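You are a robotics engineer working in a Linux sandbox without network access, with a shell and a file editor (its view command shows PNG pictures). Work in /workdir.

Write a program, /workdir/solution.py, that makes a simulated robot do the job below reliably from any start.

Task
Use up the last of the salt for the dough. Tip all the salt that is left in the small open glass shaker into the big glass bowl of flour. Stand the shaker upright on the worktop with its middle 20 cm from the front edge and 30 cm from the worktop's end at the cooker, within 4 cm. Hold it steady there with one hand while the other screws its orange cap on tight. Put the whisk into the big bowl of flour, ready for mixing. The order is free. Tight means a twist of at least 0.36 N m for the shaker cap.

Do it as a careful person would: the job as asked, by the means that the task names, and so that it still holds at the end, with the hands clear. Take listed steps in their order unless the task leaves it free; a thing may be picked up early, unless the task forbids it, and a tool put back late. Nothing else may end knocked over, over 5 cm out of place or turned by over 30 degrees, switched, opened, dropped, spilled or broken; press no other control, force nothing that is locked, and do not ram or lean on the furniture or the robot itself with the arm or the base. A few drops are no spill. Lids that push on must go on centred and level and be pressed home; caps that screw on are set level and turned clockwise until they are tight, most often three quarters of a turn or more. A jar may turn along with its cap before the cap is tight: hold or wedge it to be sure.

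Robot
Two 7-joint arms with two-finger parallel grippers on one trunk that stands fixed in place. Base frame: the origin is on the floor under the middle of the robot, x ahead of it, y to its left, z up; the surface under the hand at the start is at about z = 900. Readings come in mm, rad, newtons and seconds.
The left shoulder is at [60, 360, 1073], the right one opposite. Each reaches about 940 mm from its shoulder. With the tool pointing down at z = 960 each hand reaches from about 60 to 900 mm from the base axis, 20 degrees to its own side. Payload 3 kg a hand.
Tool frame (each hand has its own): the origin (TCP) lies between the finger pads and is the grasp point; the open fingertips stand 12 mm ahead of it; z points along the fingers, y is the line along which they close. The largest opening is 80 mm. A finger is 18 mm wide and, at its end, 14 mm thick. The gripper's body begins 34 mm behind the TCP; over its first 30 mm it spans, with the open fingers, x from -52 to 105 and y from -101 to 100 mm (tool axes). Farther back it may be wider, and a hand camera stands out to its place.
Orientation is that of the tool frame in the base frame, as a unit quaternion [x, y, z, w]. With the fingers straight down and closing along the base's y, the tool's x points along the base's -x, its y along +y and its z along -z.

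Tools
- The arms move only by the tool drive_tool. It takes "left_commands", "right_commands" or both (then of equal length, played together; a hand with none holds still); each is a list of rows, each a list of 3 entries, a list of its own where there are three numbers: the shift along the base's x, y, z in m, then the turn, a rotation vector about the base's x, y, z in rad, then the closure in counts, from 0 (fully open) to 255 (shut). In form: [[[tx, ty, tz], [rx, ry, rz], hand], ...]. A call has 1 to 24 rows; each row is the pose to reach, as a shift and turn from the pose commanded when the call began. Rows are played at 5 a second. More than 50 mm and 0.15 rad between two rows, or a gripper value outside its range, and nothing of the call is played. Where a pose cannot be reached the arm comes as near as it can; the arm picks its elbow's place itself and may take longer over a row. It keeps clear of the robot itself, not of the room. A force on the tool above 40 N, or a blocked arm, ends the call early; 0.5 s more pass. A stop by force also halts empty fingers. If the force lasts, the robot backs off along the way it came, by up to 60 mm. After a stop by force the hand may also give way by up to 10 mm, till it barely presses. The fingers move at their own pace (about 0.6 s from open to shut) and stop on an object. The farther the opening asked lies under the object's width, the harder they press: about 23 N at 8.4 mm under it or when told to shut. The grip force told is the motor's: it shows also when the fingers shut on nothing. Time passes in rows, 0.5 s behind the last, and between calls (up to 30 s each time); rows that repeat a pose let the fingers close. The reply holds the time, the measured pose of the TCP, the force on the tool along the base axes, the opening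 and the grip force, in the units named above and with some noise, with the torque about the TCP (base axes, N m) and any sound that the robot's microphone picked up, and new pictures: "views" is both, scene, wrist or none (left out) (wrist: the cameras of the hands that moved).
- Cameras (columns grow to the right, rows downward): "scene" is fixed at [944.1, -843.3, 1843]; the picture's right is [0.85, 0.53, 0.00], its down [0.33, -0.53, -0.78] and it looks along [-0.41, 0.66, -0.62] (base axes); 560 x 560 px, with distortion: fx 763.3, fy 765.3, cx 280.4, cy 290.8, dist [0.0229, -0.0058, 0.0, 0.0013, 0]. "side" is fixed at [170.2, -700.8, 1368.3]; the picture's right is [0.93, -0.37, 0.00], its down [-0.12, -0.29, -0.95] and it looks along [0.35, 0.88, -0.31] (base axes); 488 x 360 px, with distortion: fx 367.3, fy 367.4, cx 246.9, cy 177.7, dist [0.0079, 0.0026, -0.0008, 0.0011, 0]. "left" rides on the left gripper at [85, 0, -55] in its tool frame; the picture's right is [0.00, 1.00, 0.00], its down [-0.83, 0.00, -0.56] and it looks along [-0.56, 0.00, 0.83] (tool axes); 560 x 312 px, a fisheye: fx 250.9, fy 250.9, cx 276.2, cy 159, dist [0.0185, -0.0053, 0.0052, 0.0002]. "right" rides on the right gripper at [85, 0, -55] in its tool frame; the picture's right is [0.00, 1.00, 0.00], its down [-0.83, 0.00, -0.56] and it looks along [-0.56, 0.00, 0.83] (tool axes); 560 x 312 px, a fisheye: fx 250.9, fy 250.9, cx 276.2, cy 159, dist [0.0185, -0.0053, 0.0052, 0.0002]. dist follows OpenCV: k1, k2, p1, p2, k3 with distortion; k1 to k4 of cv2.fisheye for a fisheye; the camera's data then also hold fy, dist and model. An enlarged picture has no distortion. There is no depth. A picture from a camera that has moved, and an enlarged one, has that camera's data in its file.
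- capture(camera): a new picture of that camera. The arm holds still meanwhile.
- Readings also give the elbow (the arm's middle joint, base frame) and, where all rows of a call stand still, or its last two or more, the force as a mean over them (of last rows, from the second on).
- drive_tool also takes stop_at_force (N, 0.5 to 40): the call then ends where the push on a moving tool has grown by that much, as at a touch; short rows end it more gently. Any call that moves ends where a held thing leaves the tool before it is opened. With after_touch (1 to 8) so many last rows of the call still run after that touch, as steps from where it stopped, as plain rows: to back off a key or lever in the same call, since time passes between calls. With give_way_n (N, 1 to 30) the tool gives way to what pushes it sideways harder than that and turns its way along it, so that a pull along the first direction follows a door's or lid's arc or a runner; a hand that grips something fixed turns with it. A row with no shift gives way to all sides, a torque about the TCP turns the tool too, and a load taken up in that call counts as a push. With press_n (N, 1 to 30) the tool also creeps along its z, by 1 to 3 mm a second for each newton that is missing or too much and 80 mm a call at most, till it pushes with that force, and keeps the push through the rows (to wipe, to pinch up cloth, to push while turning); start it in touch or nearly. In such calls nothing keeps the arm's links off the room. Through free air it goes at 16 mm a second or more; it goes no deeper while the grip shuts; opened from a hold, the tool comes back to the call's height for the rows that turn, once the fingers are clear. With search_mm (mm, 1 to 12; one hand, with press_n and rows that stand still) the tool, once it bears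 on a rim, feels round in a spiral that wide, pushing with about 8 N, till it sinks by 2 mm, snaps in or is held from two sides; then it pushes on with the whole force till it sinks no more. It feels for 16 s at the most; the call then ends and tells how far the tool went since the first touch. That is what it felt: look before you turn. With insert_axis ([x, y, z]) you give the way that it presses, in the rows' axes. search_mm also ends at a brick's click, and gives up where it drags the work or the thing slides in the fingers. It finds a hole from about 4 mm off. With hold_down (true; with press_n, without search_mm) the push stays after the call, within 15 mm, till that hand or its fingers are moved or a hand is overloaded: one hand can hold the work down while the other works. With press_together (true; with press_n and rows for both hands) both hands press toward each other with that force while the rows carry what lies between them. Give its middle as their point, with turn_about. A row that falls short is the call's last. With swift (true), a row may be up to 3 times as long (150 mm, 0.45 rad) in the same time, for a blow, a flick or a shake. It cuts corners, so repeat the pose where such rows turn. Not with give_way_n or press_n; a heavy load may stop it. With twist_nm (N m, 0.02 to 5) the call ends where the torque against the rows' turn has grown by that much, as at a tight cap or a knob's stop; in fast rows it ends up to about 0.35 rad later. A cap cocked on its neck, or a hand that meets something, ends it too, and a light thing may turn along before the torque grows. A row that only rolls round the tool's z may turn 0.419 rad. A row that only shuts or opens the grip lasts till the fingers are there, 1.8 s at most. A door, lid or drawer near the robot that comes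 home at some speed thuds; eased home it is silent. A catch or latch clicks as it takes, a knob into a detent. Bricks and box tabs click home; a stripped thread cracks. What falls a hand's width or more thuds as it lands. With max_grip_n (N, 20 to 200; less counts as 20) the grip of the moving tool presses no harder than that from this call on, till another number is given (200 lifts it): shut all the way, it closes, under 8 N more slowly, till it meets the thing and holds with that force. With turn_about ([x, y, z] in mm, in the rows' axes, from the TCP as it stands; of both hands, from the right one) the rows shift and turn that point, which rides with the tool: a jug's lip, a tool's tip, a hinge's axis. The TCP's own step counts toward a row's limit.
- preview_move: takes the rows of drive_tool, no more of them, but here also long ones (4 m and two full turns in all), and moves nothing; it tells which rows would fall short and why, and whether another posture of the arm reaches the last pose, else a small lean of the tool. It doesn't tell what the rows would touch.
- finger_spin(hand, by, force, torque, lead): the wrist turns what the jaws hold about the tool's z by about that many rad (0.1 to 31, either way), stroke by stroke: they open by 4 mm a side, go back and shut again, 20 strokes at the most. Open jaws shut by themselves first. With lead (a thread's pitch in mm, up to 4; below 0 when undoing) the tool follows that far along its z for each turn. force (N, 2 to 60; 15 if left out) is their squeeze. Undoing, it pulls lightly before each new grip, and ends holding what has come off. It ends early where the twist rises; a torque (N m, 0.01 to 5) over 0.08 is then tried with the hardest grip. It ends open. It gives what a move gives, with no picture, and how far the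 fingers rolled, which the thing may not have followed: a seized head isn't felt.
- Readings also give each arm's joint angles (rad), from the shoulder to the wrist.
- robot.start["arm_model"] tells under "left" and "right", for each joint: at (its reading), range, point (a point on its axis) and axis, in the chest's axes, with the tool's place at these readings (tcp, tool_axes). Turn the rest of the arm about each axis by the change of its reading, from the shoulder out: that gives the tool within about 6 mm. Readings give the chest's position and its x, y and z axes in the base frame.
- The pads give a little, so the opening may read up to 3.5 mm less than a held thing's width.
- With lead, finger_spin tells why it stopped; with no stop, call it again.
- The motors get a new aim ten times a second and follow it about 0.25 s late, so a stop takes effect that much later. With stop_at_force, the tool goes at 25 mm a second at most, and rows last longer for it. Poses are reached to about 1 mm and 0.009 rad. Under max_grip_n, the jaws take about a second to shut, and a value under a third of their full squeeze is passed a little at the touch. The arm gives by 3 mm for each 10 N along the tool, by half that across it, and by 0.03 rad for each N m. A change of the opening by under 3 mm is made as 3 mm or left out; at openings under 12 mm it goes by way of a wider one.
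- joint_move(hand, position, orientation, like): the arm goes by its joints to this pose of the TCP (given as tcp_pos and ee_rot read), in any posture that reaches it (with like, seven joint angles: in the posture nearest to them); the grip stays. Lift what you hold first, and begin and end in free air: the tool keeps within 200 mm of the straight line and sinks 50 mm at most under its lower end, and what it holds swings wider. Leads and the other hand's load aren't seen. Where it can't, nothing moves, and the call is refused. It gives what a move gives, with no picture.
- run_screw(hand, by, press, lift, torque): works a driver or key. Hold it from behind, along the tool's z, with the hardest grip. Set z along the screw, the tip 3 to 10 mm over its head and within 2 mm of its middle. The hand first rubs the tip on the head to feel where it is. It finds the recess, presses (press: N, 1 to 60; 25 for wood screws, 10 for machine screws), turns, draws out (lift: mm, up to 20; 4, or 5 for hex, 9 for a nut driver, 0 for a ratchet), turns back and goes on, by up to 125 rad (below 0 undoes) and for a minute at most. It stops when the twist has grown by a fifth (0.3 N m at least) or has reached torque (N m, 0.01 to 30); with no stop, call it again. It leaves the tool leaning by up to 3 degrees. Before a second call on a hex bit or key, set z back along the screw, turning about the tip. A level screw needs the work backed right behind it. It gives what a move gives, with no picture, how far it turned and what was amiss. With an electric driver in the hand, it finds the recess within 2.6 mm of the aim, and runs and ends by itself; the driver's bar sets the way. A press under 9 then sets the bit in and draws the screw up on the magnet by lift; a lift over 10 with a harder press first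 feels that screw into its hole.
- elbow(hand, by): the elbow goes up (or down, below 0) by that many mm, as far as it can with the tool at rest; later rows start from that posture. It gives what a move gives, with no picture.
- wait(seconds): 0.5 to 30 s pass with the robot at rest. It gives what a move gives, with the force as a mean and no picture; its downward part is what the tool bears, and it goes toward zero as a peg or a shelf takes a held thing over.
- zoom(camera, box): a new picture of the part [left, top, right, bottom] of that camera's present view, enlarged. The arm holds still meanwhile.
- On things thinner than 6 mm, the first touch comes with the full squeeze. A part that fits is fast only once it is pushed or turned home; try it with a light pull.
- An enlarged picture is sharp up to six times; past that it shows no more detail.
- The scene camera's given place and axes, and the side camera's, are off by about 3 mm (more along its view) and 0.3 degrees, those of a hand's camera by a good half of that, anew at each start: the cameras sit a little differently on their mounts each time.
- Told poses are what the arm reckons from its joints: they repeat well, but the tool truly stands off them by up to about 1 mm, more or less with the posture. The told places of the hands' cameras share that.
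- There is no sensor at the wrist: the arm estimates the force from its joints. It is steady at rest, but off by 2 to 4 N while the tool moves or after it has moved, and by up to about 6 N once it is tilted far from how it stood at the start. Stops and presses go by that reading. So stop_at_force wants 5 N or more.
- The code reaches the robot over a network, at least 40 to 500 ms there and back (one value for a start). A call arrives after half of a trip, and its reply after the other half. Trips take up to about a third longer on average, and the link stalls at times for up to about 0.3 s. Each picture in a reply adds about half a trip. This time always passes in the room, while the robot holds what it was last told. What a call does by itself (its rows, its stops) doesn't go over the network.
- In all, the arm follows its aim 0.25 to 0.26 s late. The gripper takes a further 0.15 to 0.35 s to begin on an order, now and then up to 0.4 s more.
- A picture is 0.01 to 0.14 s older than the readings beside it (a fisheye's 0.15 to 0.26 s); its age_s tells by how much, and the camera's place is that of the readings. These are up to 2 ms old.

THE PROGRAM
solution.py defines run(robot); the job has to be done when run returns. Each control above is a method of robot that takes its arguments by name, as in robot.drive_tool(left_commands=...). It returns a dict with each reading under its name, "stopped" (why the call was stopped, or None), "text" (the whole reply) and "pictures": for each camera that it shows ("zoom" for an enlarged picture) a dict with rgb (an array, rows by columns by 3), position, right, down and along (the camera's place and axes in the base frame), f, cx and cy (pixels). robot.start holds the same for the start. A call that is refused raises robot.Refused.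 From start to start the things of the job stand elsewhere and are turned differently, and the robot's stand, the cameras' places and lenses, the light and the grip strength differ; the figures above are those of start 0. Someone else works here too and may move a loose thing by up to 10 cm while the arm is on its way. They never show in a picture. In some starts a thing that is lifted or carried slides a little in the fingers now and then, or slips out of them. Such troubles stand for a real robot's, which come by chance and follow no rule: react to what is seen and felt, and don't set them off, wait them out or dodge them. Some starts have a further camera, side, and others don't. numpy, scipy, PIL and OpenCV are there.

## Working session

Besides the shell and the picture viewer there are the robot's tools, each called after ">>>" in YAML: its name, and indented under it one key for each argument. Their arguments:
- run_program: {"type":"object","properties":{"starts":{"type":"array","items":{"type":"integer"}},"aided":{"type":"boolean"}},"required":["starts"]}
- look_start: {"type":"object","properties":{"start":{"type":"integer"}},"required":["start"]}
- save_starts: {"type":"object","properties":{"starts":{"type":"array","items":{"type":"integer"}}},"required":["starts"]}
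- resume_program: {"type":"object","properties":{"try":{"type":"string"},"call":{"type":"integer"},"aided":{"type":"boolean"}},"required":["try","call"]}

Start 0 reads:
time: 0.0
left_tcp_pos: [501.3, 218.2, 1320.9]
left_ee_rot: [0.0, 1.0, 0.0, 0.0]
left_force: [0.0, 0.0, 0.0]
left_wrist_torque: [0.0, 0.0, 0.0]
left_grip_width: 80.0
left_gripper_force: 0.1
left_joint angles: [0.126, -0.246, 0.152, 1.691, 0.037, 1.693, 0.278]
left_elbow: [61.0, 347.0, 1398.9]
right_tcp_pos: [454.2, -171.0, 1374.9]
right_ee_rot: [0.0, 1.0, 0.001, 0.0]
right_force: [0.0, 0.0, 0.0]
right_wrist_torque: [0.0, 0.0, 0.0]
right_grip_width: 80.0
right_gripper_force: 0.0
right_joint angles: [0.239, -0.257, 0.164, 1.552, 0.044, 1.841, 0.408]
right_elbow: [55.9, -347.1, 1399.1]
chest position: [0.0, 0.1, 1073.0]
chest axes: [[1.0, 0.0, 0.0], [0.0, 1.0, 0.0], [0.0, 0.0, 1.0]]
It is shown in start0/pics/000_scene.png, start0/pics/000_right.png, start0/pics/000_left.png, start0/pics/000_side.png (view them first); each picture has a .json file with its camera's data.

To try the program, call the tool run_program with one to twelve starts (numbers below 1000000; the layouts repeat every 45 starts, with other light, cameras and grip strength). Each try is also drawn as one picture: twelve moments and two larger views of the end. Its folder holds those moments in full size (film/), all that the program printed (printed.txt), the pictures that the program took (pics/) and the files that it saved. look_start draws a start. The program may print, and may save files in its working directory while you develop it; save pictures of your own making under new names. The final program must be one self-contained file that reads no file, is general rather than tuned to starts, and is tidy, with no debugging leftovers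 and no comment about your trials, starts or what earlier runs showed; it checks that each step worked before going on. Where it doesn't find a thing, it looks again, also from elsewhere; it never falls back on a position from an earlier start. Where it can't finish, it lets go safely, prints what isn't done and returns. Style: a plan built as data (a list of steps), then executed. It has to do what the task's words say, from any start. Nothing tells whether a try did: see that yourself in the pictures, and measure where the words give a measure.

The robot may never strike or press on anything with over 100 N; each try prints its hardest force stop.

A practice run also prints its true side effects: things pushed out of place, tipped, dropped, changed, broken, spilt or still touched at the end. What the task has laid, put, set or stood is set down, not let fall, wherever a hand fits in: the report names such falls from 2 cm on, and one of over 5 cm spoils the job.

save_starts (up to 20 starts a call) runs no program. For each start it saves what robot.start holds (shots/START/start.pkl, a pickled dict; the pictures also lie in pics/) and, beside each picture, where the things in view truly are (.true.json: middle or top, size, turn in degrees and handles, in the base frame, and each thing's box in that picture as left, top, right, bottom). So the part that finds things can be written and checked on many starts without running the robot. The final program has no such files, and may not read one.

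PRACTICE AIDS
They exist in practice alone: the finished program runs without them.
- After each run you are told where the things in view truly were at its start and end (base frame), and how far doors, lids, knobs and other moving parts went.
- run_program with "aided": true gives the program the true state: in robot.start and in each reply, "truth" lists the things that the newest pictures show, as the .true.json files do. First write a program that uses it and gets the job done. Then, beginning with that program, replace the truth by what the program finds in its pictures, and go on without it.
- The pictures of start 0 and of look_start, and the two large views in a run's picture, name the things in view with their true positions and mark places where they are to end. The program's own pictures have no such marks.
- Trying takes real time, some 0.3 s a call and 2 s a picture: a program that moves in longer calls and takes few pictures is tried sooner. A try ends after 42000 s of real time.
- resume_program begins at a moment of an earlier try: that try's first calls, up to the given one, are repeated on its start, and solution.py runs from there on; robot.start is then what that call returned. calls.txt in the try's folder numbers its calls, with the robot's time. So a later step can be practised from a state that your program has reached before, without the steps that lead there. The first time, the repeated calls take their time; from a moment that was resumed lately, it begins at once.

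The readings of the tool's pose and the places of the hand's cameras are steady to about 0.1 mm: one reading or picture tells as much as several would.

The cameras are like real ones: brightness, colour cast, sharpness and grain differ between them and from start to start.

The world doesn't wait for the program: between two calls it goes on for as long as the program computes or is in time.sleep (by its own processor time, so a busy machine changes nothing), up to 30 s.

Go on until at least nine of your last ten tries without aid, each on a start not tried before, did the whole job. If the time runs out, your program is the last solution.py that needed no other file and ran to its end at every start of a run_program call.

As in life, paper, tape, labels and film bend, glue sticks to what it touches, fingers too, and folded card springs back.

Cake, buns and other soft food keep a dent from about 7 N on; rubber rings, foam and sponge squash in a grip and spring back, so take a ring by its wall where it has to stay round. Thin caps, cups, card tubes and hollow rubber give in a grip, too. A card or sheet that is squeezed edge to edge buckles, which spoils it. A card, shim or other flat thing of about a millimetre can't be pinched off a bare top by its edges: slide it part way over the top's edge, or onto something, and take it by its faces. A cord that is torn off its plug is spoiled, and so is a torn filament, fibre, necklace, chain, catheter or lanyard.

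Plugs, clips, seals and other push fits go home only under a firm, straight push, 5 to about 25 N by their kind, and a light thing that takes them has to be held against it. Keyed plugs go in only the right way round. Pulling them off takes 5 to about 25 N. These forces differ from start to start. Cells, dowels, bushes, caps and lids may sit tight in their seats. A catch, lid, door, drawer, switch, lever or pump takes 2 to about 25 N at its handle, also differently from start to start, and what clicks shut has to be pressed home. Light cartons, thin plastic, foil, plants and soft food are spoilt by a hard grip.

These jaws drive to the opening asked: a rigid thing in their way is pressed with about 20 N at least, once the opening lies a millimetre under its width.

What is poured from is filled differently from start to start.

```bash
cd /workdir; ls -laR . | head -50; cat start0/pics/*.json; nproc; free -g; python3 -c "import cv2, scipy, numpy; print(cv2.__version__, scipy.__version__, numpy.__version__)"; pip list 2>/dev/null
```

```text
.:
total 16
drwxr-xr-x  4 agent agent 4096 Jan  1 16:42 .
drwxr-xr-x 22 root  root  4096 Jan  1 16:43 ..
drwxr-xr-x  2 agent agent 4096 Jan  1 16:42 pics
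drwxr-xr-x  3 agent agent 4096 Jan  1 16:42 start0

./pics:
total 8
drwxr-xr-x 2 agent agent 4096 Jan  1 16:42 .
drwxr-xr-x 4 agent agent 4096 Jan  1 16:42 ..

./start0:
total 12
drwxr-xr-x 3 agent agent 4096 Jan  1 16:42 .
drwxr-xr-x 4 agent agent 4096 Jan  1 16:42 ..
drwxr-xr-x 2 agent agent 4096 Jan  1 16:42 pics

./start0/pics:
total 1240
drwxr-xr-x 2 agent agent   4096 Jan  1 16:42 .
drwxr-xr-x 3 agent agent   4096 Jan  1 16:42 ..
-rw-r--r-- 1 agent agent    270 Jan  1  1970 000_left.json
-rw-r--r-- 1 agent agent 284601 Jan  1  1970 000_left.png
-rw-r--r-- 1 agent agent    270 Jan  1  1970 000_right.json
-rw-r--r-- 1 agent agent 265329 Jan  1  1970 000_right.png
-rw-r--r-- 1 agent agent    271 Jan  1  1970 000_scene.json
-rw-r--r-- 1 agent agent 454512 Jan  1  1970 000_scene.png
-rw-r--r-- 1 agent agent    275 Jan  1  1970 000_side.json
-rw-r--r-- 1 agent agent 234246 Jan  1  1970 000_side.png
{"position": [416.9, 218.4, 1376.5], "right": [0.0004, 1.0, -0.0011], "down": [0.8273, 0.0003, 0.5618], "along": [0.5618, -0.0012, -0.8273], "f": 250.9, "cx": 276.2, "cy": 159.0, "fy": 250.9, "dist": [0.0185, -0.0053, 0.0052, 0.0002], "model": "fisheye", "age_s": 0.161}{"position": [368.8, -171.0, 1428.5], "right": [0.0006, 1.0, 0.0007], "down": [0.8273, -0.0009, 0.5616], "along": [0.5616, 0.0003, -0.8273], "f": 250.9, "cx": 276.2, "cy": 159.0, "fy": 250.9, "dist": [0.0185, -0.0053, 0.0052, 0.0002], "model": "fisheye", "age_s": 0.249}{"position": [944.1, -843.3, 1843.0], "right": [0.8479, 0.5301, 0.0], "down": [0.3312, -0.5298, -0.7808], "along": [-0.4139, 0.6621, -0.6248], "f": 763.3, "cx": 280.4, "cy": 290.8, "fy": 765.3, "dist": [0.0229, -0.0058, 0.0, 0.0013, 0], "model": "radial", "age_s": 0.023}{"position": [170.2, -700.8, 1368.3], "right": [0.9292, -0.3697, 0.0], "down":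 [-0.1163, -0.2924, -0.9492], "along": [0.3509, 0.8819, -0.3147], "f": 367.3, "cx": 246.9, "cy": 177.7, "fy": 367.4, "dist": [0.0079, 0.0026, -0.0008, 0.0011, 0], "model": "radial", "age_s": 0.035}2
               total        used        free      shared  buff/cache   available
Mem:               3           0           3           0           0           3
Swap:              0           0           0
4.12.0 1.16.1 2.3.5
```

View /workdir/start0/pics/000_scene.png

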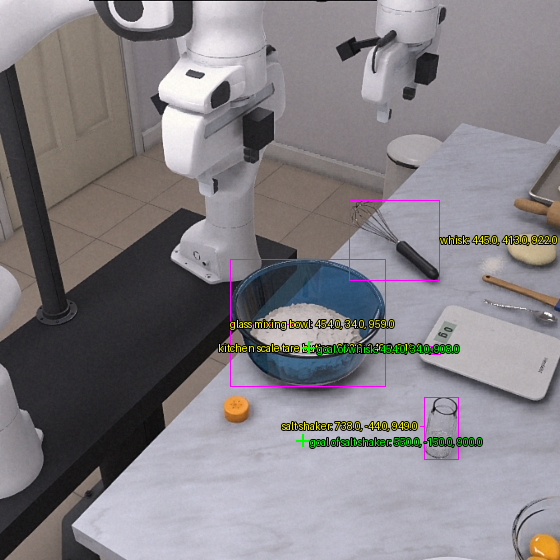

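View /workdir/start0/pics/000_right.png

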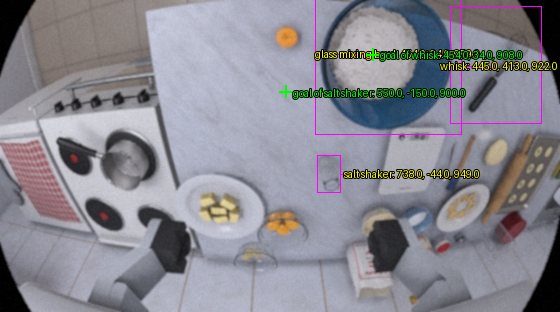

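View /workdir/start0/pics/000_left.png

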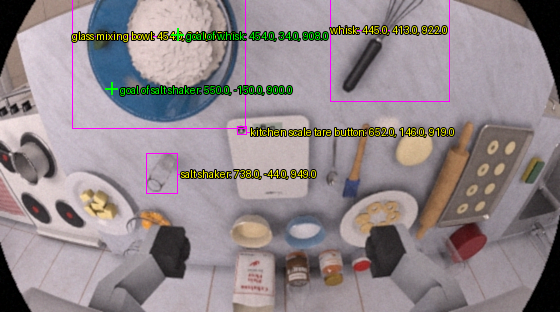

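View /workdir/start0/pics/000_side.png

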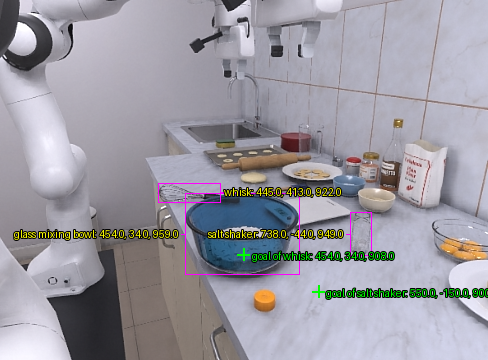

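>>> save_starts:
  starts: [0,1,2,3,4,5,6,7,8,9,10,11,12,13,14,15,16,17,18,19]

```text
shots/0: start.pkl, pics/000_scene.true.json, pics/000_right.true.json, pics/000_left.true.json, pics/000_side.true.json
shots/1: start.pkl, pics/000_scene.true.json, pics/000_right.true.json, pics/000_left.true.json, pics/000_side.true.json
shots/2: start.pkl, pics/000_scene.true.json, pics/000_right.true.json, pics/000_left.true.json, pics/000_side.true.json
shots/3: start.pkl, pics/000_scene.true.json, pics/000_right.true.json, pics/000_left.true.json, pics/000_side.true.json
shots/4: start.pkl, pics/000_scene.true.json, pics/000_right.true.json, pics/000_left.true.json, pics/000_side.true.json
shots/5: start.pkl, pics/000_scene.true.json, pics/000_right.true.json, pics/000_left.true.json, pics/000_side.true.json
shots/6: start.pkl, pics/000_scene.true.json, pics/000_right.true.json, pics/000_left.true.json, pics/000_side.true.json
shots/7: start.pkl, pics/000_scene.true.json, pics/000_right.true.json, pics/000_left.true.json, pics/000_side.true.json
shots/8: start.pkl, pics/000_scene.true.json, pics/000_right.true.json, pics/000_left.true.json, pics/000_side.true.json
shots/9: start.pkl, pics/000_scene.true.json, pics/000_right.true.json, pics/000_left.true.json, pics/000_side.true.json
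shots/10: start.pkl, pics/000_scene.true.json, pics/000_right.true.json, pics/000_left.true.json, pics/000_side.true.json
shots/11: start.pkl, pics/000_scene.true.json, pics/000_right.true.json, pics/000_left.true.json, pics/000_side.true.json
shots/12: start.pkl, pics/000_scene.true.json, pics/000_right.true.json, pics/000_left.true.json, pics/000_side.true.json
shots/13: start.pkl, pics/000_scene.true.json, pics/000_right.true.json, pics/000_left.true.json, pics/000_side.true.json
shots/14: start.pkl, pics/000_scene.true.json, pics/000_right.true.json, pics/000_left.true.json, pics/000_side.true.json
shots/15: start.pkl, pics/000_scene.true.json, pics/000_right.true.json, pics/000_left.true.json, pics/000_side.true.json
shots/16: start.pkl, pics/000_scene.true.json, pics/000_right.true.json, pics/000_left.true.json, pics/000_side.true.json
shots/17: start.pkl, pics/000_scene.true.json, pics/000_right.true.json, pics/000_left.true.json, pics/000_side.true.json
shots/18: start.pkl, pics/000_scene.true.json, pics/000_right.true.json, pics/000_left.true.json, pics/000_side.true.json
shots/19: start.pkl, pics/000_scene.true.json, pics/000_right.true.json, pics/000_left.true.json, pics/000_side.true.json
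```

```bash
cd /workdir; ls -R shots/0; cat shots/0/pics/000_scene.true.json; echo; cat shots/0/pics/000_right.true.json; echo; python3 -c "
import pickle
d=pickle.load(open('shots/0/start.pkl','rb'))
for k,v in d.items():
    if k=='pictures':
        for c,p in v.items(): print(c,{a:(b if a!='rgb' else b.shape) for a,b in p.items()})
    else: print(k,':',v)
"
```

```text
shots/0:
pics
start.pkl

shots/0/pics:
000_left.json
000_left.png
000_left.true.json
000_right.json
000_right.png
000_right.true.json
000_scene.json
000_scene.png
000_scene.true.json
000_side.json
000_side.png
000_side.true.json
{"time_s": 0.0, "things": [{"name": "salt shaker", "centre": [738.0, -44.0, 949.0], "size": [44.0, 44.0, 98.0], "yaw": -180.0, "tilt": 0, "foot_top_z": [900.0, 998.0], "box": [424, 397, 458, 459]}, {"name": "glass mixing bowl", "centre": [454.0, 34.0, 959.0], "size": [261.0, 261.0, 118.0], "yaw": 171.0, "tilt": 0, "foot_top_z": [900.0, 1018.0], "box": [230, 259, 385, 386]}, {"name": "worktop front", "top": [475.0, 300.0, 900.0], "size": [1100.0, 230.0], "yaw": -90.0}, {"name": "whisk", "centre": [445.0, 413.0, 922.0], "size": [273.0, 65.0, 61.0], "yaw": 154.0, "tilt": 5, "foot_top_z": [880.0, 964.0], "box": [349, 200, 439, 280]}, {"name": "kitchen scale tare button", "centre": [652.0, 146.0, 919.0], "handles": [[652.0, 146.0, 921.0]], "moves": "slides", "axis": [0.0, 0.0, -1.0], "now": -0.0, "shut_open": [0.0, 2.0], "box": [429, 346, 440, 354]}]}
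{"time_s": 0.0, "things": [{"name": "salt shaker", "centre": [738.0, -44.0, 949.0], "size": [44.0, 44.0, 98.0], "yaw": -180.0, "tilt": 0, "foot_top_z": [900.0, 998.0], "box": [317, 155, 340, 192]}, {"name": "glass mixing bowl", "centre": [454.0, 34.0, 959.0], "size": [261.0, 261.0, 118.0], "yaw": 171.0, "tilt": 0, "foot_top_z": [900.0, 1018.0], "box": [315, -20, 461, 134]}, {"name": "worktop front", "top": [475.0, 300.0, 900.0], "size": [1100.0, 230.0], "yaw": -90.0}, {"name": "whisk", "centre": [445.0, 413.0, 922.0], "size": [273.0, 65.0, 61.0], "yaw": 154.0, "tilt": 5, "foot_top_z": [880.0, 964.0], "box": [450, 6, 541, 123]}, {"name": "kitchen scale tare button", "centre": [652.0, 146.0, 919.0], "handles": [[652.0, 146.0, 921.0]], "moves": "slides", "axis": [0.0, 0.0, -1.0], "now": -0.0, "shut_open": [0.0, 2.0]}]}
stopped : None
text : time: 0.0
left_tcp_pos: [501.3, 218.2, 1320.9]
left_ee_rot: [0.0, 1.0, 0.0, 0.0]
left_force: [0.0, 0.0, 0.0]
left_wrist_torque: [0.0, 0.0, 0.0]
left_grip_width: 80.0
left_gripper_force: 0.1
left_joint angles: [0.126, -0.246, 0.152, 1.691, 0.037, 1.693, 0.278]
left_elbow: [61.0, 347.0, 1398.9]
right_tcp_pos: [454.2, -171.0, 1374.9]
right_ee_rot: [0.0, 1.0, 0.001, 0.0]
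right_force: [0.0, 0.0, 0.0]
right_wrist_torque: [0.0, 0.0, 0.0]
right_grip_width: 80.0
right_gripper_force: 0.0
right_joint angles: [0.239, -0.257, 0.164, 1.552, 0.044, 1.841, 0.408]
right_elbow: [55.9, -347.1, 1399.1]
chest position: [0.0, 0.1, 1073.0]
chest axes: [[1.0, 0.0, 0.0], [0.0, 1.0, 0.0], [0.0, 0.0, 1.0]]
time : 0.0
left_tcp_pos : [501.3, 218.2, 1320.9]
left_ee_rot : [0.0, 1.0, 0.0, 0.0]
left_force : [0.0, 0.0, 0.0]
left_wrist_torque : [0.0, 0.0, 0.0]
left_grip_width : 80.0
left_gripper_force : 0.1
left_joint angles : [0.126, -0.246, 0.152, 1.691, 0.037, 1.693, 0.278]
left_elbow : [61.0, 347.0, 1398.9]
right_tcp_pos : [454.2, -171.0, 1374.9]
right_ee_rot : [0.0, 1.0, 0.001, 0.0]
right_force : [0.0, 0.0, 0.0]
right_wrist_torque : [0.0, 0.0, 0.0]
right_grip_width : 80.0
right_gripper_force : 0.0
right_joint angles : [0.239, -0.257, 0.164, 1.552, 0.044, 1.841, 0.408]
right_elbow : [55.9, -347.1, 1399.1]
chest position : [0.0, 0.1, 1073.0]
chest axes : [[1.0, 0.0, 0.0], [0.0, 1.0, 0.0], [0.0, 0.0, 1.0]]
scene {'position': array([ 944.1, -843.3, 1843. ]), 'right': array([0.8479, 0.5301, 0.    ]), 'down': array([ 0.3312, -0.5298, -0.7808]), 'along': array([-0.4139,  0.6621, -0.6248]), 'f': 763.3, 'cx': 280.4, 'cy': 290.8, 'fy': 765.3, 'dist': array([ 0.0229, -0.0058,  0.    ,  0.0013,  0.    ]), 'model': 'radial', 'age_s': 0.023, 'rgb': (560, 560, 3)}
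right {'position': array([ 368.8, -171. , 1428.5]), 'right': array([6.e-04, 1.e+00, 7.e-04]), 'down': array([ 0.8273, -0.0009,  0.5616]), 'along': array([ 5.616e-01,  3.000e-04, -8.273e-01]), 'f': 250.9, 'cx': 276.2, 'cy': 159.0, 'fy': 250.9, 'dist': array([ 0.0185, -0.0053,  0.0052,  0.0002]), 'model': 'fisheye', 'age_s': 0.249, 'rgb': (312, 560, 3)}
left {'position': array([ 416.9,  218.4, 1376.5]), 'right': array([ 4.0e-04,  1.0e+00, -1.1e-03]), 'down': array([8.273e-01, 3.000e-04, 5.618e-01]), 'along': array([ 0.5618, -0.0012, -0.8273]), 'f': 250.9, 'cx': 276.2, 'cy': 159.0, 'fy': 250.9, 'dist': array([ 0.0185, -0.0053,  0.0052,  0.0002]), 'model': 'fisheye', 'age_s': 0.161, 'rgb': (312, 560, 3)}
side {'position': array([ 170.2, -700.8, 1368.3]), 'right': array([ 0.9292, -0.3697,  0.    ]), 'down': array([-0.1163, -0.2924, -0.9492]), 'along': array([ 0.3509,  0.8819, -0.3147]), 'f': 367.3, 'cx': 246.9, 'cy': 177.7, 'fy': 367.4, 'dist': array([ 0.0079,  0.0026, -0.0008,  0.0011,  0.    ]), 'model': 'radial', 'age_s': 0.035, 'rgb': (360, 488, 3)}
arm_model : {'left': {'at': [0.12514, -0.24557, 0.15237, 1.69087, 0.03752, 1.69332, 0.27768], 'range': [[-2.86234, 2.86234], [-1.72788, 1.72788], [-2.86234, 2.86234], [0.10472, 3.03687], [-2.86234, 2.86234], [-0.57596, 3.12414], [-3.64774, 2.07694]], 'point': [[60.0, 360.0, 0.0], [60.0, 360.0, 0.0], [-16.2, 369.6, 306.5], [60.7, 347.3, 326.3], [416.7, 242.6, 455.1], [416.7, 242.6, 455.1], [501.3, 218.5, 348.1]], 'axis': [[0.0, 0.0, -1.0], [0.1249, 0.9922, 0.0], [0.2412, -0.0304, -0.97], [0.2695, 0.9623, 0.0369], [-0.9545, 0.272, -0.1223], [0.2741, 0.9617, -0.0003], [0.0, 0.0003, 1.0]], 'slides': [False, False, False, False, False, False, False], 'tcp': [501.3, 218.4, 248.1], 'tool_axes': [[-1.0, 0.0, 0.0], [0.0, 1.0, -0.0003],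 [0.0, -0.0003, -1.0]]}, 'right': {'at': [0.23859, -0.25587, 0.16336, 1.55142, 0.04398, 1.84202, 0.40858], 'range': [[-2.86234, 2.86234], [-1.72788, 1.72788], [-2.86234, 2.86234], [0.10472, 3.03687], [-2.86234, 2.86234], [-0.57596, 3.12414], [-3.64774, 2.07694]], 'point': [[60.0, -360.0, 0.0], [60.0, -360.0, 0.0], [-17.7, -378.9, 305.7], [55.6, -347.3, 326.3], [373.4, -206.0, 508.8], [373.4, -206.0, 508.8], [454.2, -170.9, 401.9]], 'axis': [[0.0, 0.0, 1.0], [-0.2364, 0.9717, 0.0], [-0.2459, -0.0598, 0.9674], [-0.386, 0.9216, -0.0411], [0.8841, 0.3823, 0.2685], [-0.3972, 0.9177, 0.0012], [0.0002, 0.0013, -1.0]], 'slides': [False, False, False, False, False, False, False], 'tcp': [454.2, -170.8, 301.9], 'tool_axes': [[-1.0, 0.0001, -0.0002], [0.0001, 1.0, 0.0013], [0.0002, 0.0013, -1.0]]}}
```

>>> save_starts:
  starts: [20,21,22,23,24,25,26,27,28,29]

```text
shots/20: start.pkl, pics/000_scene.true.json, pics/000_right.true.json, pics/000_left.true.json, pics/000_side.true.json
shots/21: start.pkl, pics/000_scene.true.json, pics/000_right.true.json, pics/000_left.true.json, pics/000_side.true.json
shots/22: start.pkl, pics/000_scene.true.json, pics/000_right.true.json, pics/000_left.true.json, pics/000_side.true.json
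shots/23: start.pkl, pics/000_scene.true.json, pics/000_right.true.json, pics/000_left.true.json, pics/000_side.true.json
shots/24: start.pkl, pics/000_scene.true.json, pics/000_right.true.json, pics/000_left.true.json, pics/000_side.true.json
shots/25: start.pkl, pics/000_scene.true.json, pics/000_right.true.json, pics/000_left.true.json, pics/000_side.true.json
shots/26: start.pkl, pics/000_scene.true.json, pics/000_right.true.json, pics/000_left.true.json, pics/000_side.true.json
shots/27: start.pkl, pics/000_scene.true.json, pics/000_right.true.json, pics/000_left.true.json, pics/000_side.true.json
shots/28: start.pkl, pics/000_scene.true.json, pics/000_right.true.json, pics/000_left.true.json, pics/000_side.true.json
shots/29: start.pkl, pics/000_scene.true.json, pics/000_right.true.json, pics/000_left.true.json, pics/000_side.true.json
```

```bash
cd /workdir; cat > tab.py <<'E'
import json,pickle,glob,os
for s in range(30):
    d=pickle.load(open(f'shots/{s}/start.pkl','rb'))
    T={}
    for f in glob.glob(f'shots/{s}/pics/*.true.json'):
        for t in json.load(open(f))['things']: T[t['name']]=t
    o=f"{s:2d} "
    for n in ['salt shaker','glass mixing bowl','whisk']:
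        t=T.get(n)
        o+=f"{n[:5]} {[int(v) for v in t['centre']]} {[int(v) for v in t['size']]} y{int(t['yaw'])} | " if t else 'none |'
    t=T['worktop front']; o+=f"{t['top']} {t['size']} {t['yaw']}"
    print(o, [n for n in T if n not in ['salt shaker','glass mixing bowl','whisk','worktop front','kitchen scale tare button']])
    print('      ',d['left_tcp_pos'],d['right_tcp_pos'],d['chest position'], d['pictures']['scene']['position'], d['pictures']['scene']['f'], d['pictures']['scene']['rgb'].shape)
E
python3 tab.py
python3 -c "
from PIL import Image
for k in range(3):
    im=Image.new('RGB',(4*480,3*480))
    for i in range(10):
        im.paste(Image.open(f'shots/{k*10+i}/pics/000_scene.png').resize((480,480)),((i%4)*480,(i//4)*480))
    im.save(f'/tmp/m{k}.png')
"
```

```text
 0 salt  [738, -44, 949] [44, 44, 98] y-180 | glass [454, 34, 959] [261, 261, 118] y171 | whisk [445, 413, 922] [273, 65, 61] y154 | [475.0, 300.0, 900.0] [1100.0, 230.0] -90.0 []
       [501.3, 218.2, 1320.9] [454.2, -171.0, 1374.9] [0.0, 0.1, 1073.0] [ 944.1 -843.3 1843. ] 763.3 (560, 560, 3)
 1 salt  [727, -159, 949] [44, 44, 98] y73 | glass [590, 70, 959] [261, 261, 118] y-90 | whisk [559, 451, 922] [273, 65, 61] y-40 | [525.0, 300.0, 900.0] [1100.0, 230.0] -90.0 []
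       [429.6, 226.8, 1355.0] [451.4, -178.0, 1374.1] [0.1, -0.1, 1072.9] [  93.   995.6 1865.5] 460.9 (560, 560, 3)
 2 salt  [703, 35, 949] [44, 44, 98] y-103 | glass [494, 160, 959] [261, 261, 118] y178 | whisk [491, 435, 922] [273, 65, 61] y35 | [525.0, 350.0, 900.0] [1100.0, 230.0] -90.0 ['shaker cap']
       [404.2, 268.5, 1362.9] [517.4, -137.1, 1343.0] [0.1, -0.0, 1073.0] [1100.3  825.9 1884.9] 524.1 (560, 560, 3)
 3 salt  [751, -160, 949] [44, 44, 98] y-151 | glass [448, 70, 959] [261, 261, 118] y-15 | whisk [400, 420, 922] [273, 65, 61] y-103 | [475.0, 300.0, 900.0] [1100.0, 230.0] -90.0 ['shaker cap', 'kitchen scale']
       [514.1, 225.1, 1292.1] [501.7, -220.7, 1307.4] [0.2, 0.0, 1073.1] [1019.5 -152.  1949.3] 540.2 (560, 560, 3)
 4 salt  [835, -86, 949] [44, 44, 98] y94 | glass [525, 53, 959] [261, 261, 118] y0 | whisk [507, 314, 921] [273, 65, 61] y5 | [525.0, 300.0, 900.0] [1100.0, 230.0] -90.0 []
       [479.2, 192.6, 1382.3] [543.1, -286.0, 1357.6] [-0.0, 0.1, 1073.1] [ 761.9 1104.4 1816.3] 484.9 (560, 560, 3)
 5 salt  [684, -260, 949] [44, 44, 98] y152 | glass [590, 20, 959] [261, 261, 118] y-90 | whisk [500, 396, 922] [273, 65, 61] y-160 | [525.0, 250.0, 900.0] [1100.0, 230.0] -90.0 ['shaker cap']
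       [467.7, 129.0, 1367.3] [490.6, -314.0, 1309.5] [0.1, 0.0, 1073.0] [ 814.8 1040.8 1781.7] 502.2 (560, 560, 3)
 6 salt  [784, -104, 949] [44, 44, 98] y-151 | glass [573, 80, 959] [261, 261, 118] y90 | whisk [589, 426, 922] [273, 65, 61] y-110 | [575.0, 300.0, 900.0] [1100.0, 230.0] -90.0 ['shaker cap']
       [442.2, 200.3, 1307.5] [627.8, -300.1, 1293.8] [0.1, 0.1, 1073.0] [ 305.5 1448.2 1941.2] 620.0 (560, 560, 3)
 7 salt  [819, 6, 949] [44, 44, 98] y73 | glass [540, 70, 959] [261, 261, 118] y-90 | whisk [442, 463, 922] [273, 65, 61] y47 | [475.0, 300.0, 900.0] [1100.0, 230.0] -90.0 ['shaker cap', 'kitchen scale', 'teaspoon']
       [594.5, 309.1, 1318.1] [459.5, -155.9, 1342.4] [-0.0, -0.0, 1073.2] [1034.4  858.6 1892.9] 494.1 (560, 560, 3)
 8 salt  [745, -157, 949] [44, 44, 98] y-145 | glass [540, 70, 959] [261, 261, 118] y-90 | whisk [568, 471, 922] [273, 65, 61] y80 | [475.0, 300.0, 900.0] [1100.0, 230.0] -90.0 []
       [459.0, 156.8, 1332.5] [527.7, -290.0, 1339.9] [-0.1, -0.2, 1072.9] [ 939.8 -182.7 2018.1] 526.1 (560, 560, 3)
 9 salt  [725, -208, 949] [44, 44, 98] y65 | glass [496, 32, 959] [261, 261, 118] y-76 | whisk [577, 391, 922] [273, 65, 61] y72 | [525.0, 250.0, 900.0] [1100.0, 230.0] -90.0 ['shaker cap']
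       [465.7, 136.2, 1380.0] [572.6, -284.4, 1330.8] [0.0, -0.0, 1072.9] [1125.7  843.2 1783.7] 491.0 (560, 560, 3)
10 salt  [746, -226, 949] [44, 44, 98] y32 | glass [590, 20, 959] [261, 261, 118] y-90 | whisk [575, 321, 922] [273, 65, 61] y83 | [525.0, 250.0, 900.0] [1100.0, 230.0] -90.0 ['shaker cap']
       [454.6, 170.7, 1394.3] [447.1, -253.9, 1354.0] [-0.1, 0.1, 1073.1] [1024.  1001.2 1710.1] 533.3 (560, 560, 3)
11 salt  [711, -17, 949] [44, 44, 98] y-81 | glass [540, 70, 959] [261, 261, 118] y-90 | whisk [490, 485, 922] [273, 65, 61] y13 | [475.0, 300.0, 900.0] [1100.0, 230.0] -90.0 ['shaker cap']
       [511.1, 220.5, 1369.3] [461.4, -149.7, 1350.7] [-0.0, -0.1, 1073.0] [ 808.2 -277.9 1981.7] 589.3 (560, 560, 3)
12 salt  [714, -162, 949] [44, 44, 98] y-19 | glass [590, 20, 959] [261, 261, 118] y-90 | whisk [511, 339, 922] [273, 65, 61] y30 | [525.0, 250.0, 900.0] [1100.0, 230.0] -90.0 []
       [460.5, 154.8, 1359.2] [580.3, -386.0, 1330.4] [0.1, -0.0, 1073.0] [ 286.2  952.5 1936.3] 455.4 (560, 560, 3)
13 salt  [642, -210, 949] [44, 44, 98] y-158 | glass [448, 50, 959] [261, 261, 118] y-102 | whisk [550, 509, 922] [273, 65, 61] y-89 | [475.0, 300.0, 900.0] [1100.0, 230.0] -90.0 ['kitchen scale', 'shaker cap']
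       [550.5, 203.6, 1310.0] [549.6, -307.6, 1309.4] [-0.1, 0.1, 1073.3] [ 197.   985.4 1936.7] 492.6 (560, 560, 3)
14 salt  [805, 96, 949] [44, 44, 98] y26 | glass [549, 102, 959] [261, 261, 118] y-102 | whisk [595, 503, 922] [273, 65, 61] y-118 | [575.0, 350.0, 900.0] [1100.0, 230.0] -90.0 ['shaker cap']
       [422.8, 323.4, 1344.3] [459.0, -157.9, 1311.9] [0.0, 0.0, 1073.1] [1126.6  -28.6 1976.7] 604.9 (560, 560, 3)
15 salt  [869, -104, 949] [44, 44, 98] y-173 | glass [590, 70, 959] [261, 261, 118] y-90 | whisk [520, 361, 922] [273, 65, 61] y91 | [525.0, 300.0, 900.0] [1100.0, 230.0] -90.0 ['shaker cap']
       [461.8, 149.7, 1341.9] [527.4, -205.0, 1345.4] [-0.0, 0.0, 1073.0] [ 857.1  858.7 2021.2] 498.2 (560, 560, 3)
16 salt  [851, -74, 949] [44, 44, 98] y-133 | glass [505, 98, 959] [261, 261, 118] y89 | whisk [544, 439, 922] [273, 65, 61] y27 | [525.0, 300.0, 900.0] [1100.0, 230.0] -90.0 ['shaker cap']
       [452.4, 175.5, 1374.5] [458.0, -159.9, 1349.4] [-0.1, 0.1, 1072.9] [ 883.5  861.8 2006.3] 515.5 (560, 560, 3)
17 salt  [762, 42, 949] [44, 44, 98] y-75 | glass [540, 120, 959] [261, 261, 118] y-90 | whisk [490, 404, 922] [273, 65, 61] y-95 | [475.0, 350.0, 900.0] [1100.0, 230.0] -90.0 ['kitchen scale']
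       [529.2, 254.1, 1300.0] [465.2, -137.1, 1370.2] [0.1, 0.1, 1072.9] [1040.  1043.5 1748.7] 513.7 (560, 560, 3)
18 salt  [826, -29, 949] [44, 44, 98] y-56 | glass [590, 70, 959] [261, 261, 118] y-90 | whisk [515, 459, 922] [273, 65, 61] y35 | [525.0, 300.0, 900.0] [1100.0, 230.0] -90.0 ['shaker cap']
       [453.4, 175.0, 1313.2] [467.6, -131.3, 1300.5] [-0.1, 0.0, 1073.1] [ 871.5 1374.6 2014.7] 691.8 (560, 560, 3)
19 salt  [790, -110, 949] [44, 44, 98] y-39 | glass [495, 100, 959] [261, 261, 118] y-11 | whisk [535, 530, 922] [273, 65, 61] y43 | [525.0, 350.0, 900.0] [1100.0, 230.0] -90.0 ['shaker cap']
       [453.7, 171.6, 1354.2] [476.8, -191.8, 1332.2] [0.0, -0.1, 1073.1] [ 963.2 1863.9 2056.7] 763.3 (560, 560, 3)
20 salt  [829, 43, 949] [44, 44, 98] y121 | glass [590, 120, 959] [261, 261, 118] y-90 | whisk [501, 462, 922] [273, 65, 61] y37 | [525.0, 350.0, 900.0] [1100.0, 230.0] -90.0 []
       [487.0, 305.1, 1356.8] [471.5, -113.2, 1372.1] [0.1, -0.1, 1072.9] [ 856.7  937.8 1982.2] 494.6 (560, 560, 3)
21 salt  [787, -93, 949] [44, 44, 98] y146 | glass [507, 47, 959] [261, 261, 118] y91 | whisk [482, 403, 922] [273, 65, 61] y110 | [525.0, 300.0, 900.0] [1100.0, 230.0] -90.0 []
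       [462.9, 145.9, 1365.7] [498.2, -231.7, 1369.1] [-0.1, -0.0, 1073.1] [1023.5 1334.5 1981.1] 676.8 (560, 560, 3)
22 salt  [707, -73, 949] [44, 44, 98] y-68 | glass [590, 120, 959] [261, 261, 118] y-90 | whisk [537, 425, 922] [273, 65, 61] y-14 | [525.0, 350.0, 900.0] [1100.0, 230.0] -90.0 ['shaker cap']
       [473.5, 267.2, 1292.9] [464.0, -141.6, 1359.3] [0.0, -0.2, 1072.9] [ 962.4  -74.2 2016.3] 637.4 (560, 560, 3)
23 salt  [617, -65, 949] [44, 44, 98] y-163 | glass [455, 120, 959] [261, 261, 118] y175 | whisk [463, 400, 922] [273, 65, 61] y134 | [475.0, 300.0, 900.0] [1100.0, 230.0] -90.0 []
       [448.4, 184.7, 1378.7] [512.5, -210.6, 1380.1] [-0.0, -0.0, 1073.0] [1082.  1092.5 2138.3] 754.0 (560, 560, 3)
24 salt  [655, -150, 949] [44, 44, 98] y161 | glass [540, 70, 959] [261, 261, 118] y-90 | whisk [486, 290, 922] [273, 65, 61] y0 | [475.0, 300.0, 900.0] [1100.0, 230.0] -90.0 []
       [499.3, 174.8, 1315.0] [423.6, -236.6, 1396.0] [-0.1, 0.1, 1073.0] [ 243.8 1133.9 1808.9] 487.8 (560, 560, 3)
25 salt  [783, -120, 949] [44, 44, 98] y-104 | glass [542, 183, 959] [261, 261, 118] y94 | whisk [528, 544, 922] [273, 65, 61] y-99 | [575.0, 350.0, 900.0] [1100.0, 230.0] -90.0 []
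       [536.8, 247.0, 1316.4] [468.3, -127.6, 1383.8] [0.1, 0.0, 1072.9] [ 870.  1225.3 1680.4] 532.7 (560, 560, 3)
26 salt  [656, -116, 949] [44, 44, 98] y135 | glass [540, 70, 959] [261, 261, 118] y-90 | whisk [530, 492, 922] [273, 65, 61] y65 | [475.0, 300.0, 900.0] [1100.0, 230.0] -90.0 []
       [500.8, 242.2, 1311.0] [546.8, -229.9, 1354.2] [0.0, 0.0, 1073.1] [ 766.8 1063.7 1832.2] 522.0 (560, 560, 3)
27 salt  [770, -19, 949] [44, 44, 98] y15 | glass [590, 70, 959] [261, 261, 118] y-90 | whisk [511, 498, 922] [273, 65, 61] y-132 | [525.0, 300.0, 900.0] [1100.0, 230.0] -90.0 []
       [408.9, 261.2, 1389.8] [456.0, -165.9, 1384.2] [0.1, -0.0, 1073.0] [ 958.9 1341.6 2006.5] 658.3 (560, 560, 3)
28 salt  [808, 58, 949] [44, 44, 98] y99 | glass [515, 101, 959] [261, 261, 118] y-94 | whisk [509, 520, 922] [273, 65, 61] y168 | [525.0, 350.0, 900.0] [1100.0, 230.0] -90.0 ['shaker cap']
       [574.3, 324.2, 1349.0] [550.8, -98.3, 1293.1] [-0.0, 0.1, 1073.0] [ 918.1 -499.  1675.1] 581.1 (560, 560, 3)
29 salt  [841, -53, 949] [44, 44, 98] y-55 | glass [590, 70, 959] [261, 261, 118] y-90 | whisk [615, 415, 922] [273, 65, 61] y-89 | [525.0, 300.0, 900.0] [1100.0, 230.0] -90.0 []
       [507.8, 247.6, 1346.9] [459.4, -155.2, 1382.9] [0.1, -0.1, 1073.1] [ 352.1 1168.6 1747.9] 476.8 (560, 560, 3)
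```

View /tmp/m0.png

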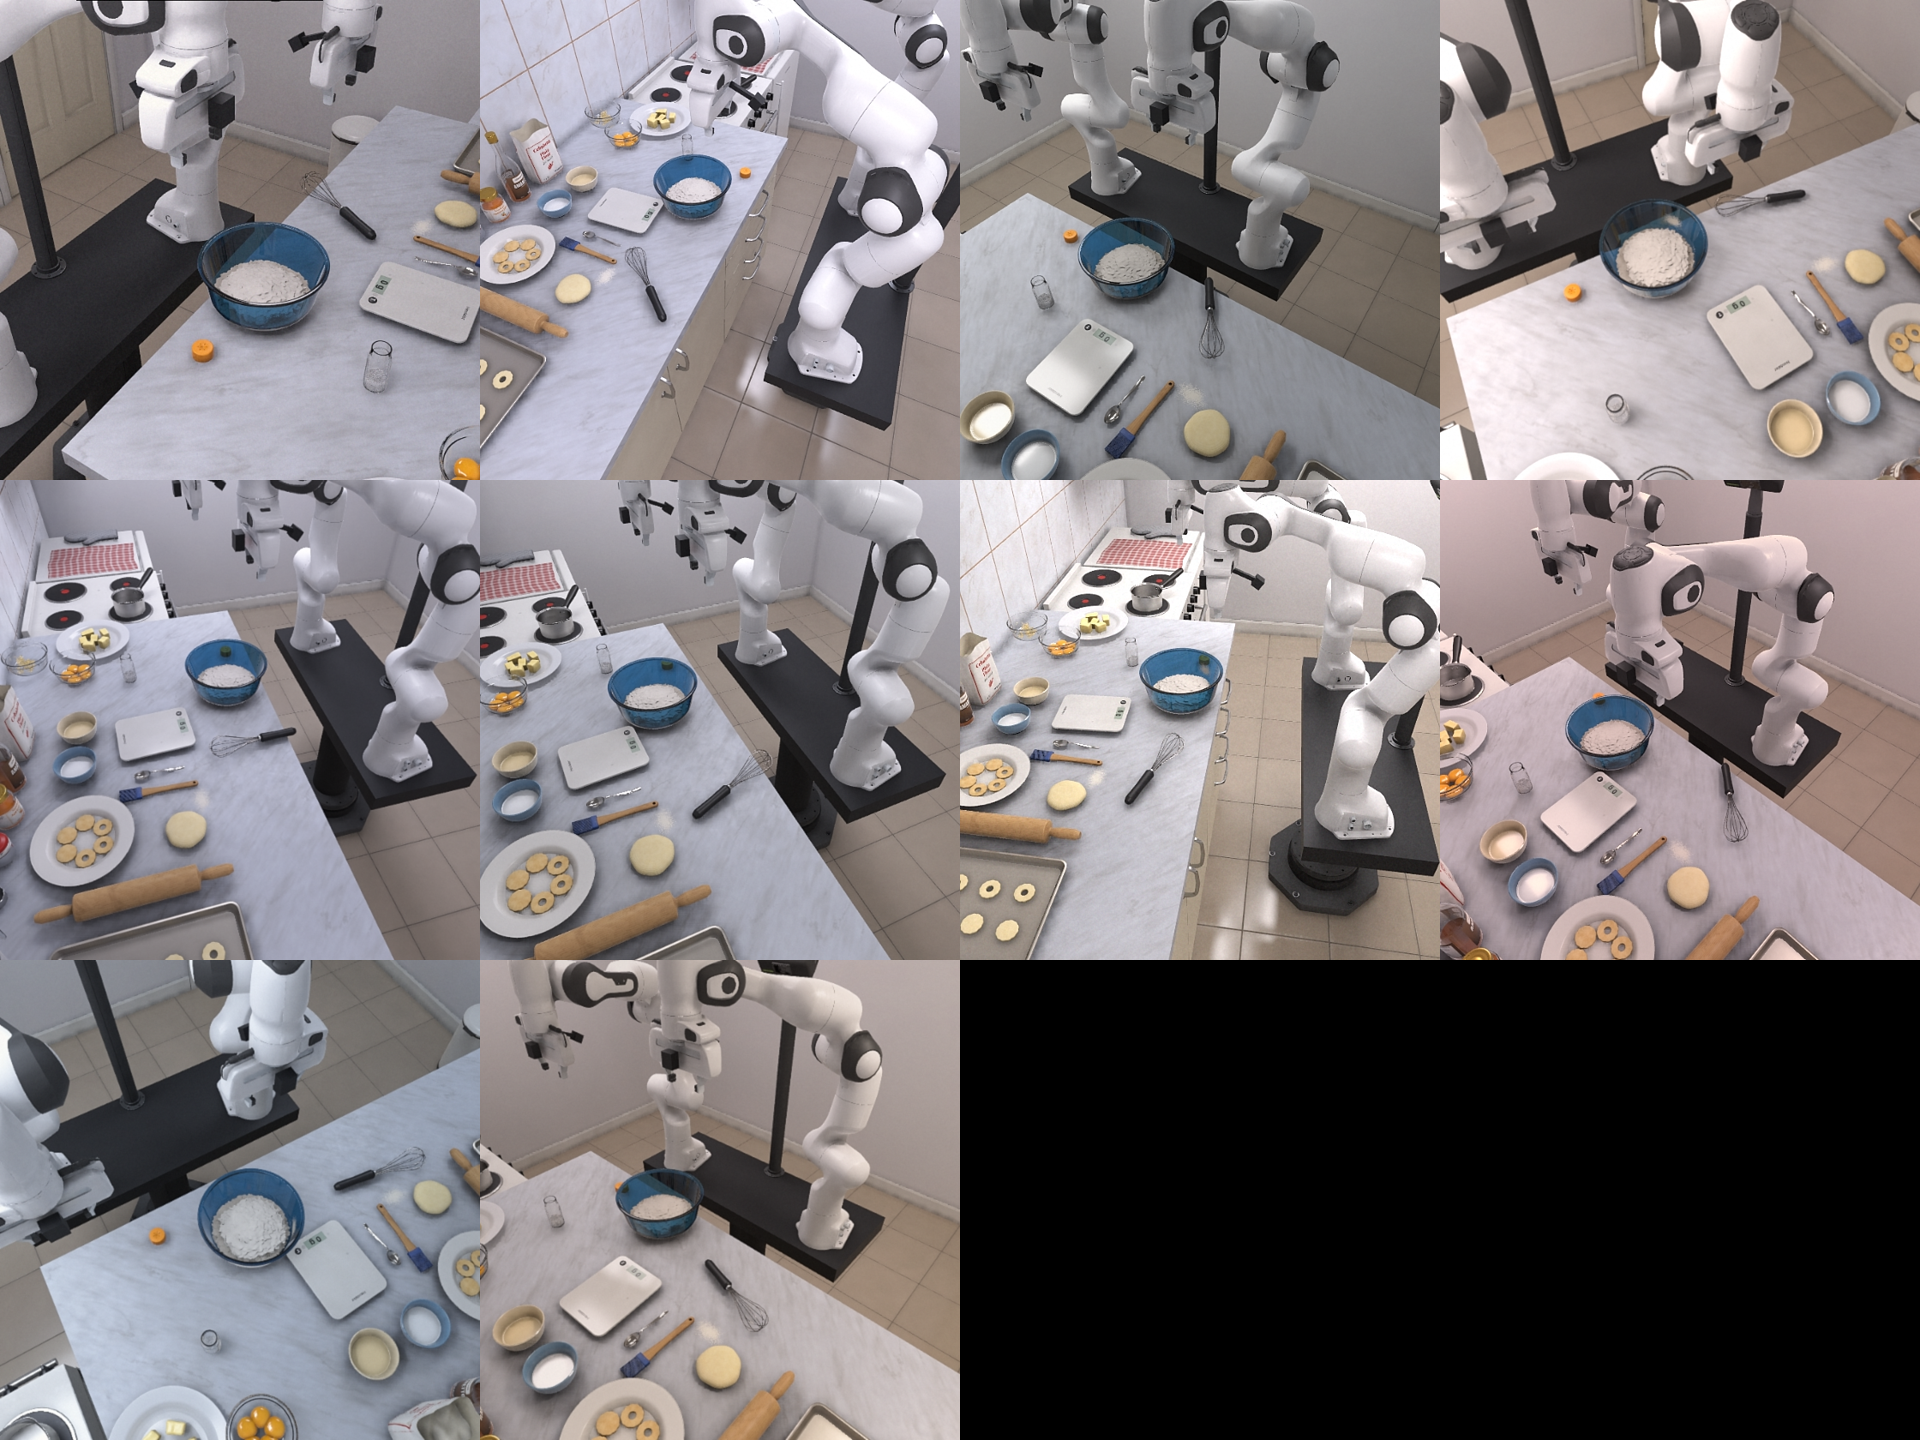

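```bash
cd /workdir; python3 -c "
from PIL import Image
for cam in ['right','left']:
    im=Image.new('RGB',(3*560,4*312))
    for i in range(12):
        im.paste(Image.open(f'shots/{i+1}/pics/000_{cam}.png'),((i%3)*560,(i//3)*312))
    im.save(f'/tmp/m{cam}.png')
import json,glob
for s in range(30):
    T={}
    for f in glob.glob(f'shots/{s}/pics/*.true.json'):
        for t in json.load(open(f))['things']: T[t['name']]=t
    for n in ['shaker cap','kitchen scale']:
        if n in T: print(s,T[n])
"
```

```text
2 {'name': 'shaker cap', 'centre': [480.0, -100.0, 911.0], 'size': [42.0, 42.0, 22.0], 'yaw': -90.0, 'tilt': 0, 'foot_top_z': [900.0, 921.0], 'box': [111, 84, 131, 106]}
3 {'name': 'shaker cap', 'centre': [430.0, -150.0, 911.0], 'size': [42.0, 42.0, 22.0], 'yaw': -90.0, 'tilt': 0, 'foot_top_z': [900.0, 921.0], 'box': [72, 22, 92, 49]}
3 {'name': 'kitchen scale', 'centre': [735.0, 205.0, 909.0], 'size': [170.0, 220.0, 18.0], 'yaw': -87.0, 'tilt': 0, 'foot_top_z': [900.0, 918.0], 'box': [221, 114, 307, 203]}
5 {'name': 'shaker cap', 'centre': [480.0, -200.0, 911.0], 'size': [42.0, 42.0, 22.0], 'yaw': -90.0, 'tilt': 0, 'foot_top_z': [900.0, 921.0], 'box': [119, 56, 142, 79]}
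6 {'name': 'shaker cap', 'centre': [530.0, -150.0, 911.0], 'size': [42.0, 42.0, 22.0], 'yaw': -90.0, 'tilt': 0, 'foot_top_z': [900.0, 921.0], 'box': [105, 96, 127, 119]}
7 {'name': 'shaker cap', 'centre': [430.0, -150.0, 911.0], 'size': [42.0, 42.0, 22.0], 'yaw': -90.0, 'tilt': 0, 'foot_top_z': [900.0, 921.0], 'box': [46, -9, 74, 23]}
7 {'name': 'kitchen scale', 'centre': [735.0, 205.0, 909.0], 'size': [170.0, 220.0, 18.0], 'yaw': -87.0, 'tilt': 0, 'foot_top_z': [900.0, 918.0], 'box': [178, 70, 269, 170]}
9 {'name': 'shaker cap', 'centre': [480.0, -200.0, 911.0], 'size': [42.0, 42.0, 22.0], 'yaw': -90.0, 'tilt': 0, 'foot_top_z': [900.0, 921.0], 'box': [119, 55, 141, 77]}
10 {'name': 'shaker cap', 'centre': [480.0, -200.0, 911.0], 'size': [42.0, 42.0, 22.0], 'yaw': -90.0, 'tilt': 0, 'foot_top_z': [900.0, 921.0], 'box': [111, 60, 132, 81]}
11 {'name': 'shaker cap', 'centre': [430.0, -150.0, 911.0], 'size': [42.0, 42.0, 22.0], 'yaw': -90.0, 'tilt': 0, 'foot_top_z': [900.0, 921.0], 'box': [95, 18, 120, 42]}
13 {'name': 'shaker cap', 'centre': [430.0, -150.0, 911.0], 'size': [42.0, 42.0, 22.0], 'yaw': -90.0, 'tilt': 0, 'foot_top_z': [900.0, 921.0], 'box': [84, 2, 99, 26]}
13 {'name': 'kitchen scale', 'centre': [735.0, 205.0, 909.0], 'size': [170.0, 220.0, 18.0], 'yaw': -87.0, 'tilt': 0, 'foot_top_z': [900.0, 918.0], 'box': [231, 93, 320, 185]}
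14 {'name': 'shaker cap', 'centre': [530.0, -100.0, 911.0], 'size': [42.0, 42.0, 22.0], 'yaw': -90.0, 'tilt': 0, 'foot_top_z': [900.0, 921.0], 'box': [95, 103, 104, 122]}
15 {'name': 'shaker cap', 'centre': [480.0, -150.0, 911.0], 'size': [42.0, 42.0, 22.0], 'yaw': -90.0, 'tilt': 0, 'foot_top_z': [900.0, 921.0], 'box': [125, 60, 148, 84]}
16 {'name': 'shaker cap', 'centre': [480.0, -150.0, 911.0], 'size': [42.0, 42.0, 22.0], 'yaw': -90.0, 'tilt': 0, 'foot_top_z': [900.0, 921.0], 'box': [125, 61, 147, 84]}
17 {'name': 'kitchen scale', 'centre': [735.0, 255.0, 909.0], 'size': [170.0, 220.0, 18.0], 'yaw': -87.0, 'tilt': 0, 'foot_top_z': [900.0, 918.0], 'box': [235, 104, 317, 195]}
18 {'name': 'shaker cap', 'centre': [480.0, -150.0, 911.0], 'size': [42.0, 42.0, 22.0], 'yaw': -90.0, 'tilt': 0, 'foot_top_z': [900.0, 921.0], 'box': [109, 68, 133, 92]}
19 {'name': 'shaker cap', 'centre': [480.0, -100.0, 911.0], 'size': [42.0, 42.0, 22.0], 'yaw': -90.0, 'tilt': 0, 'foot_top_z': [900.0, 921.0], 'box': [140, 61, 163, 84]}
22 {'name': 'shaker cap', 'centre': [480.0, -100.0, 911.0], 'size': [42.0, 42.0, 22.0], 'yaw': -90.0, 'tilt': 0, 'foot_top_z': [900.0, 921.0], 'box': [87, 62, 112, 88]}
28 {'name': 'shaker cap', 'centre': [480.0, -100.0, 911.0], 'size': [42.0, 42.0, 22.0], 'yaw': -90.0, 'tilt': 0, 'foot_top_z': [900.0, 921.0], 'box': [76, 22, 86, 41]}
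```

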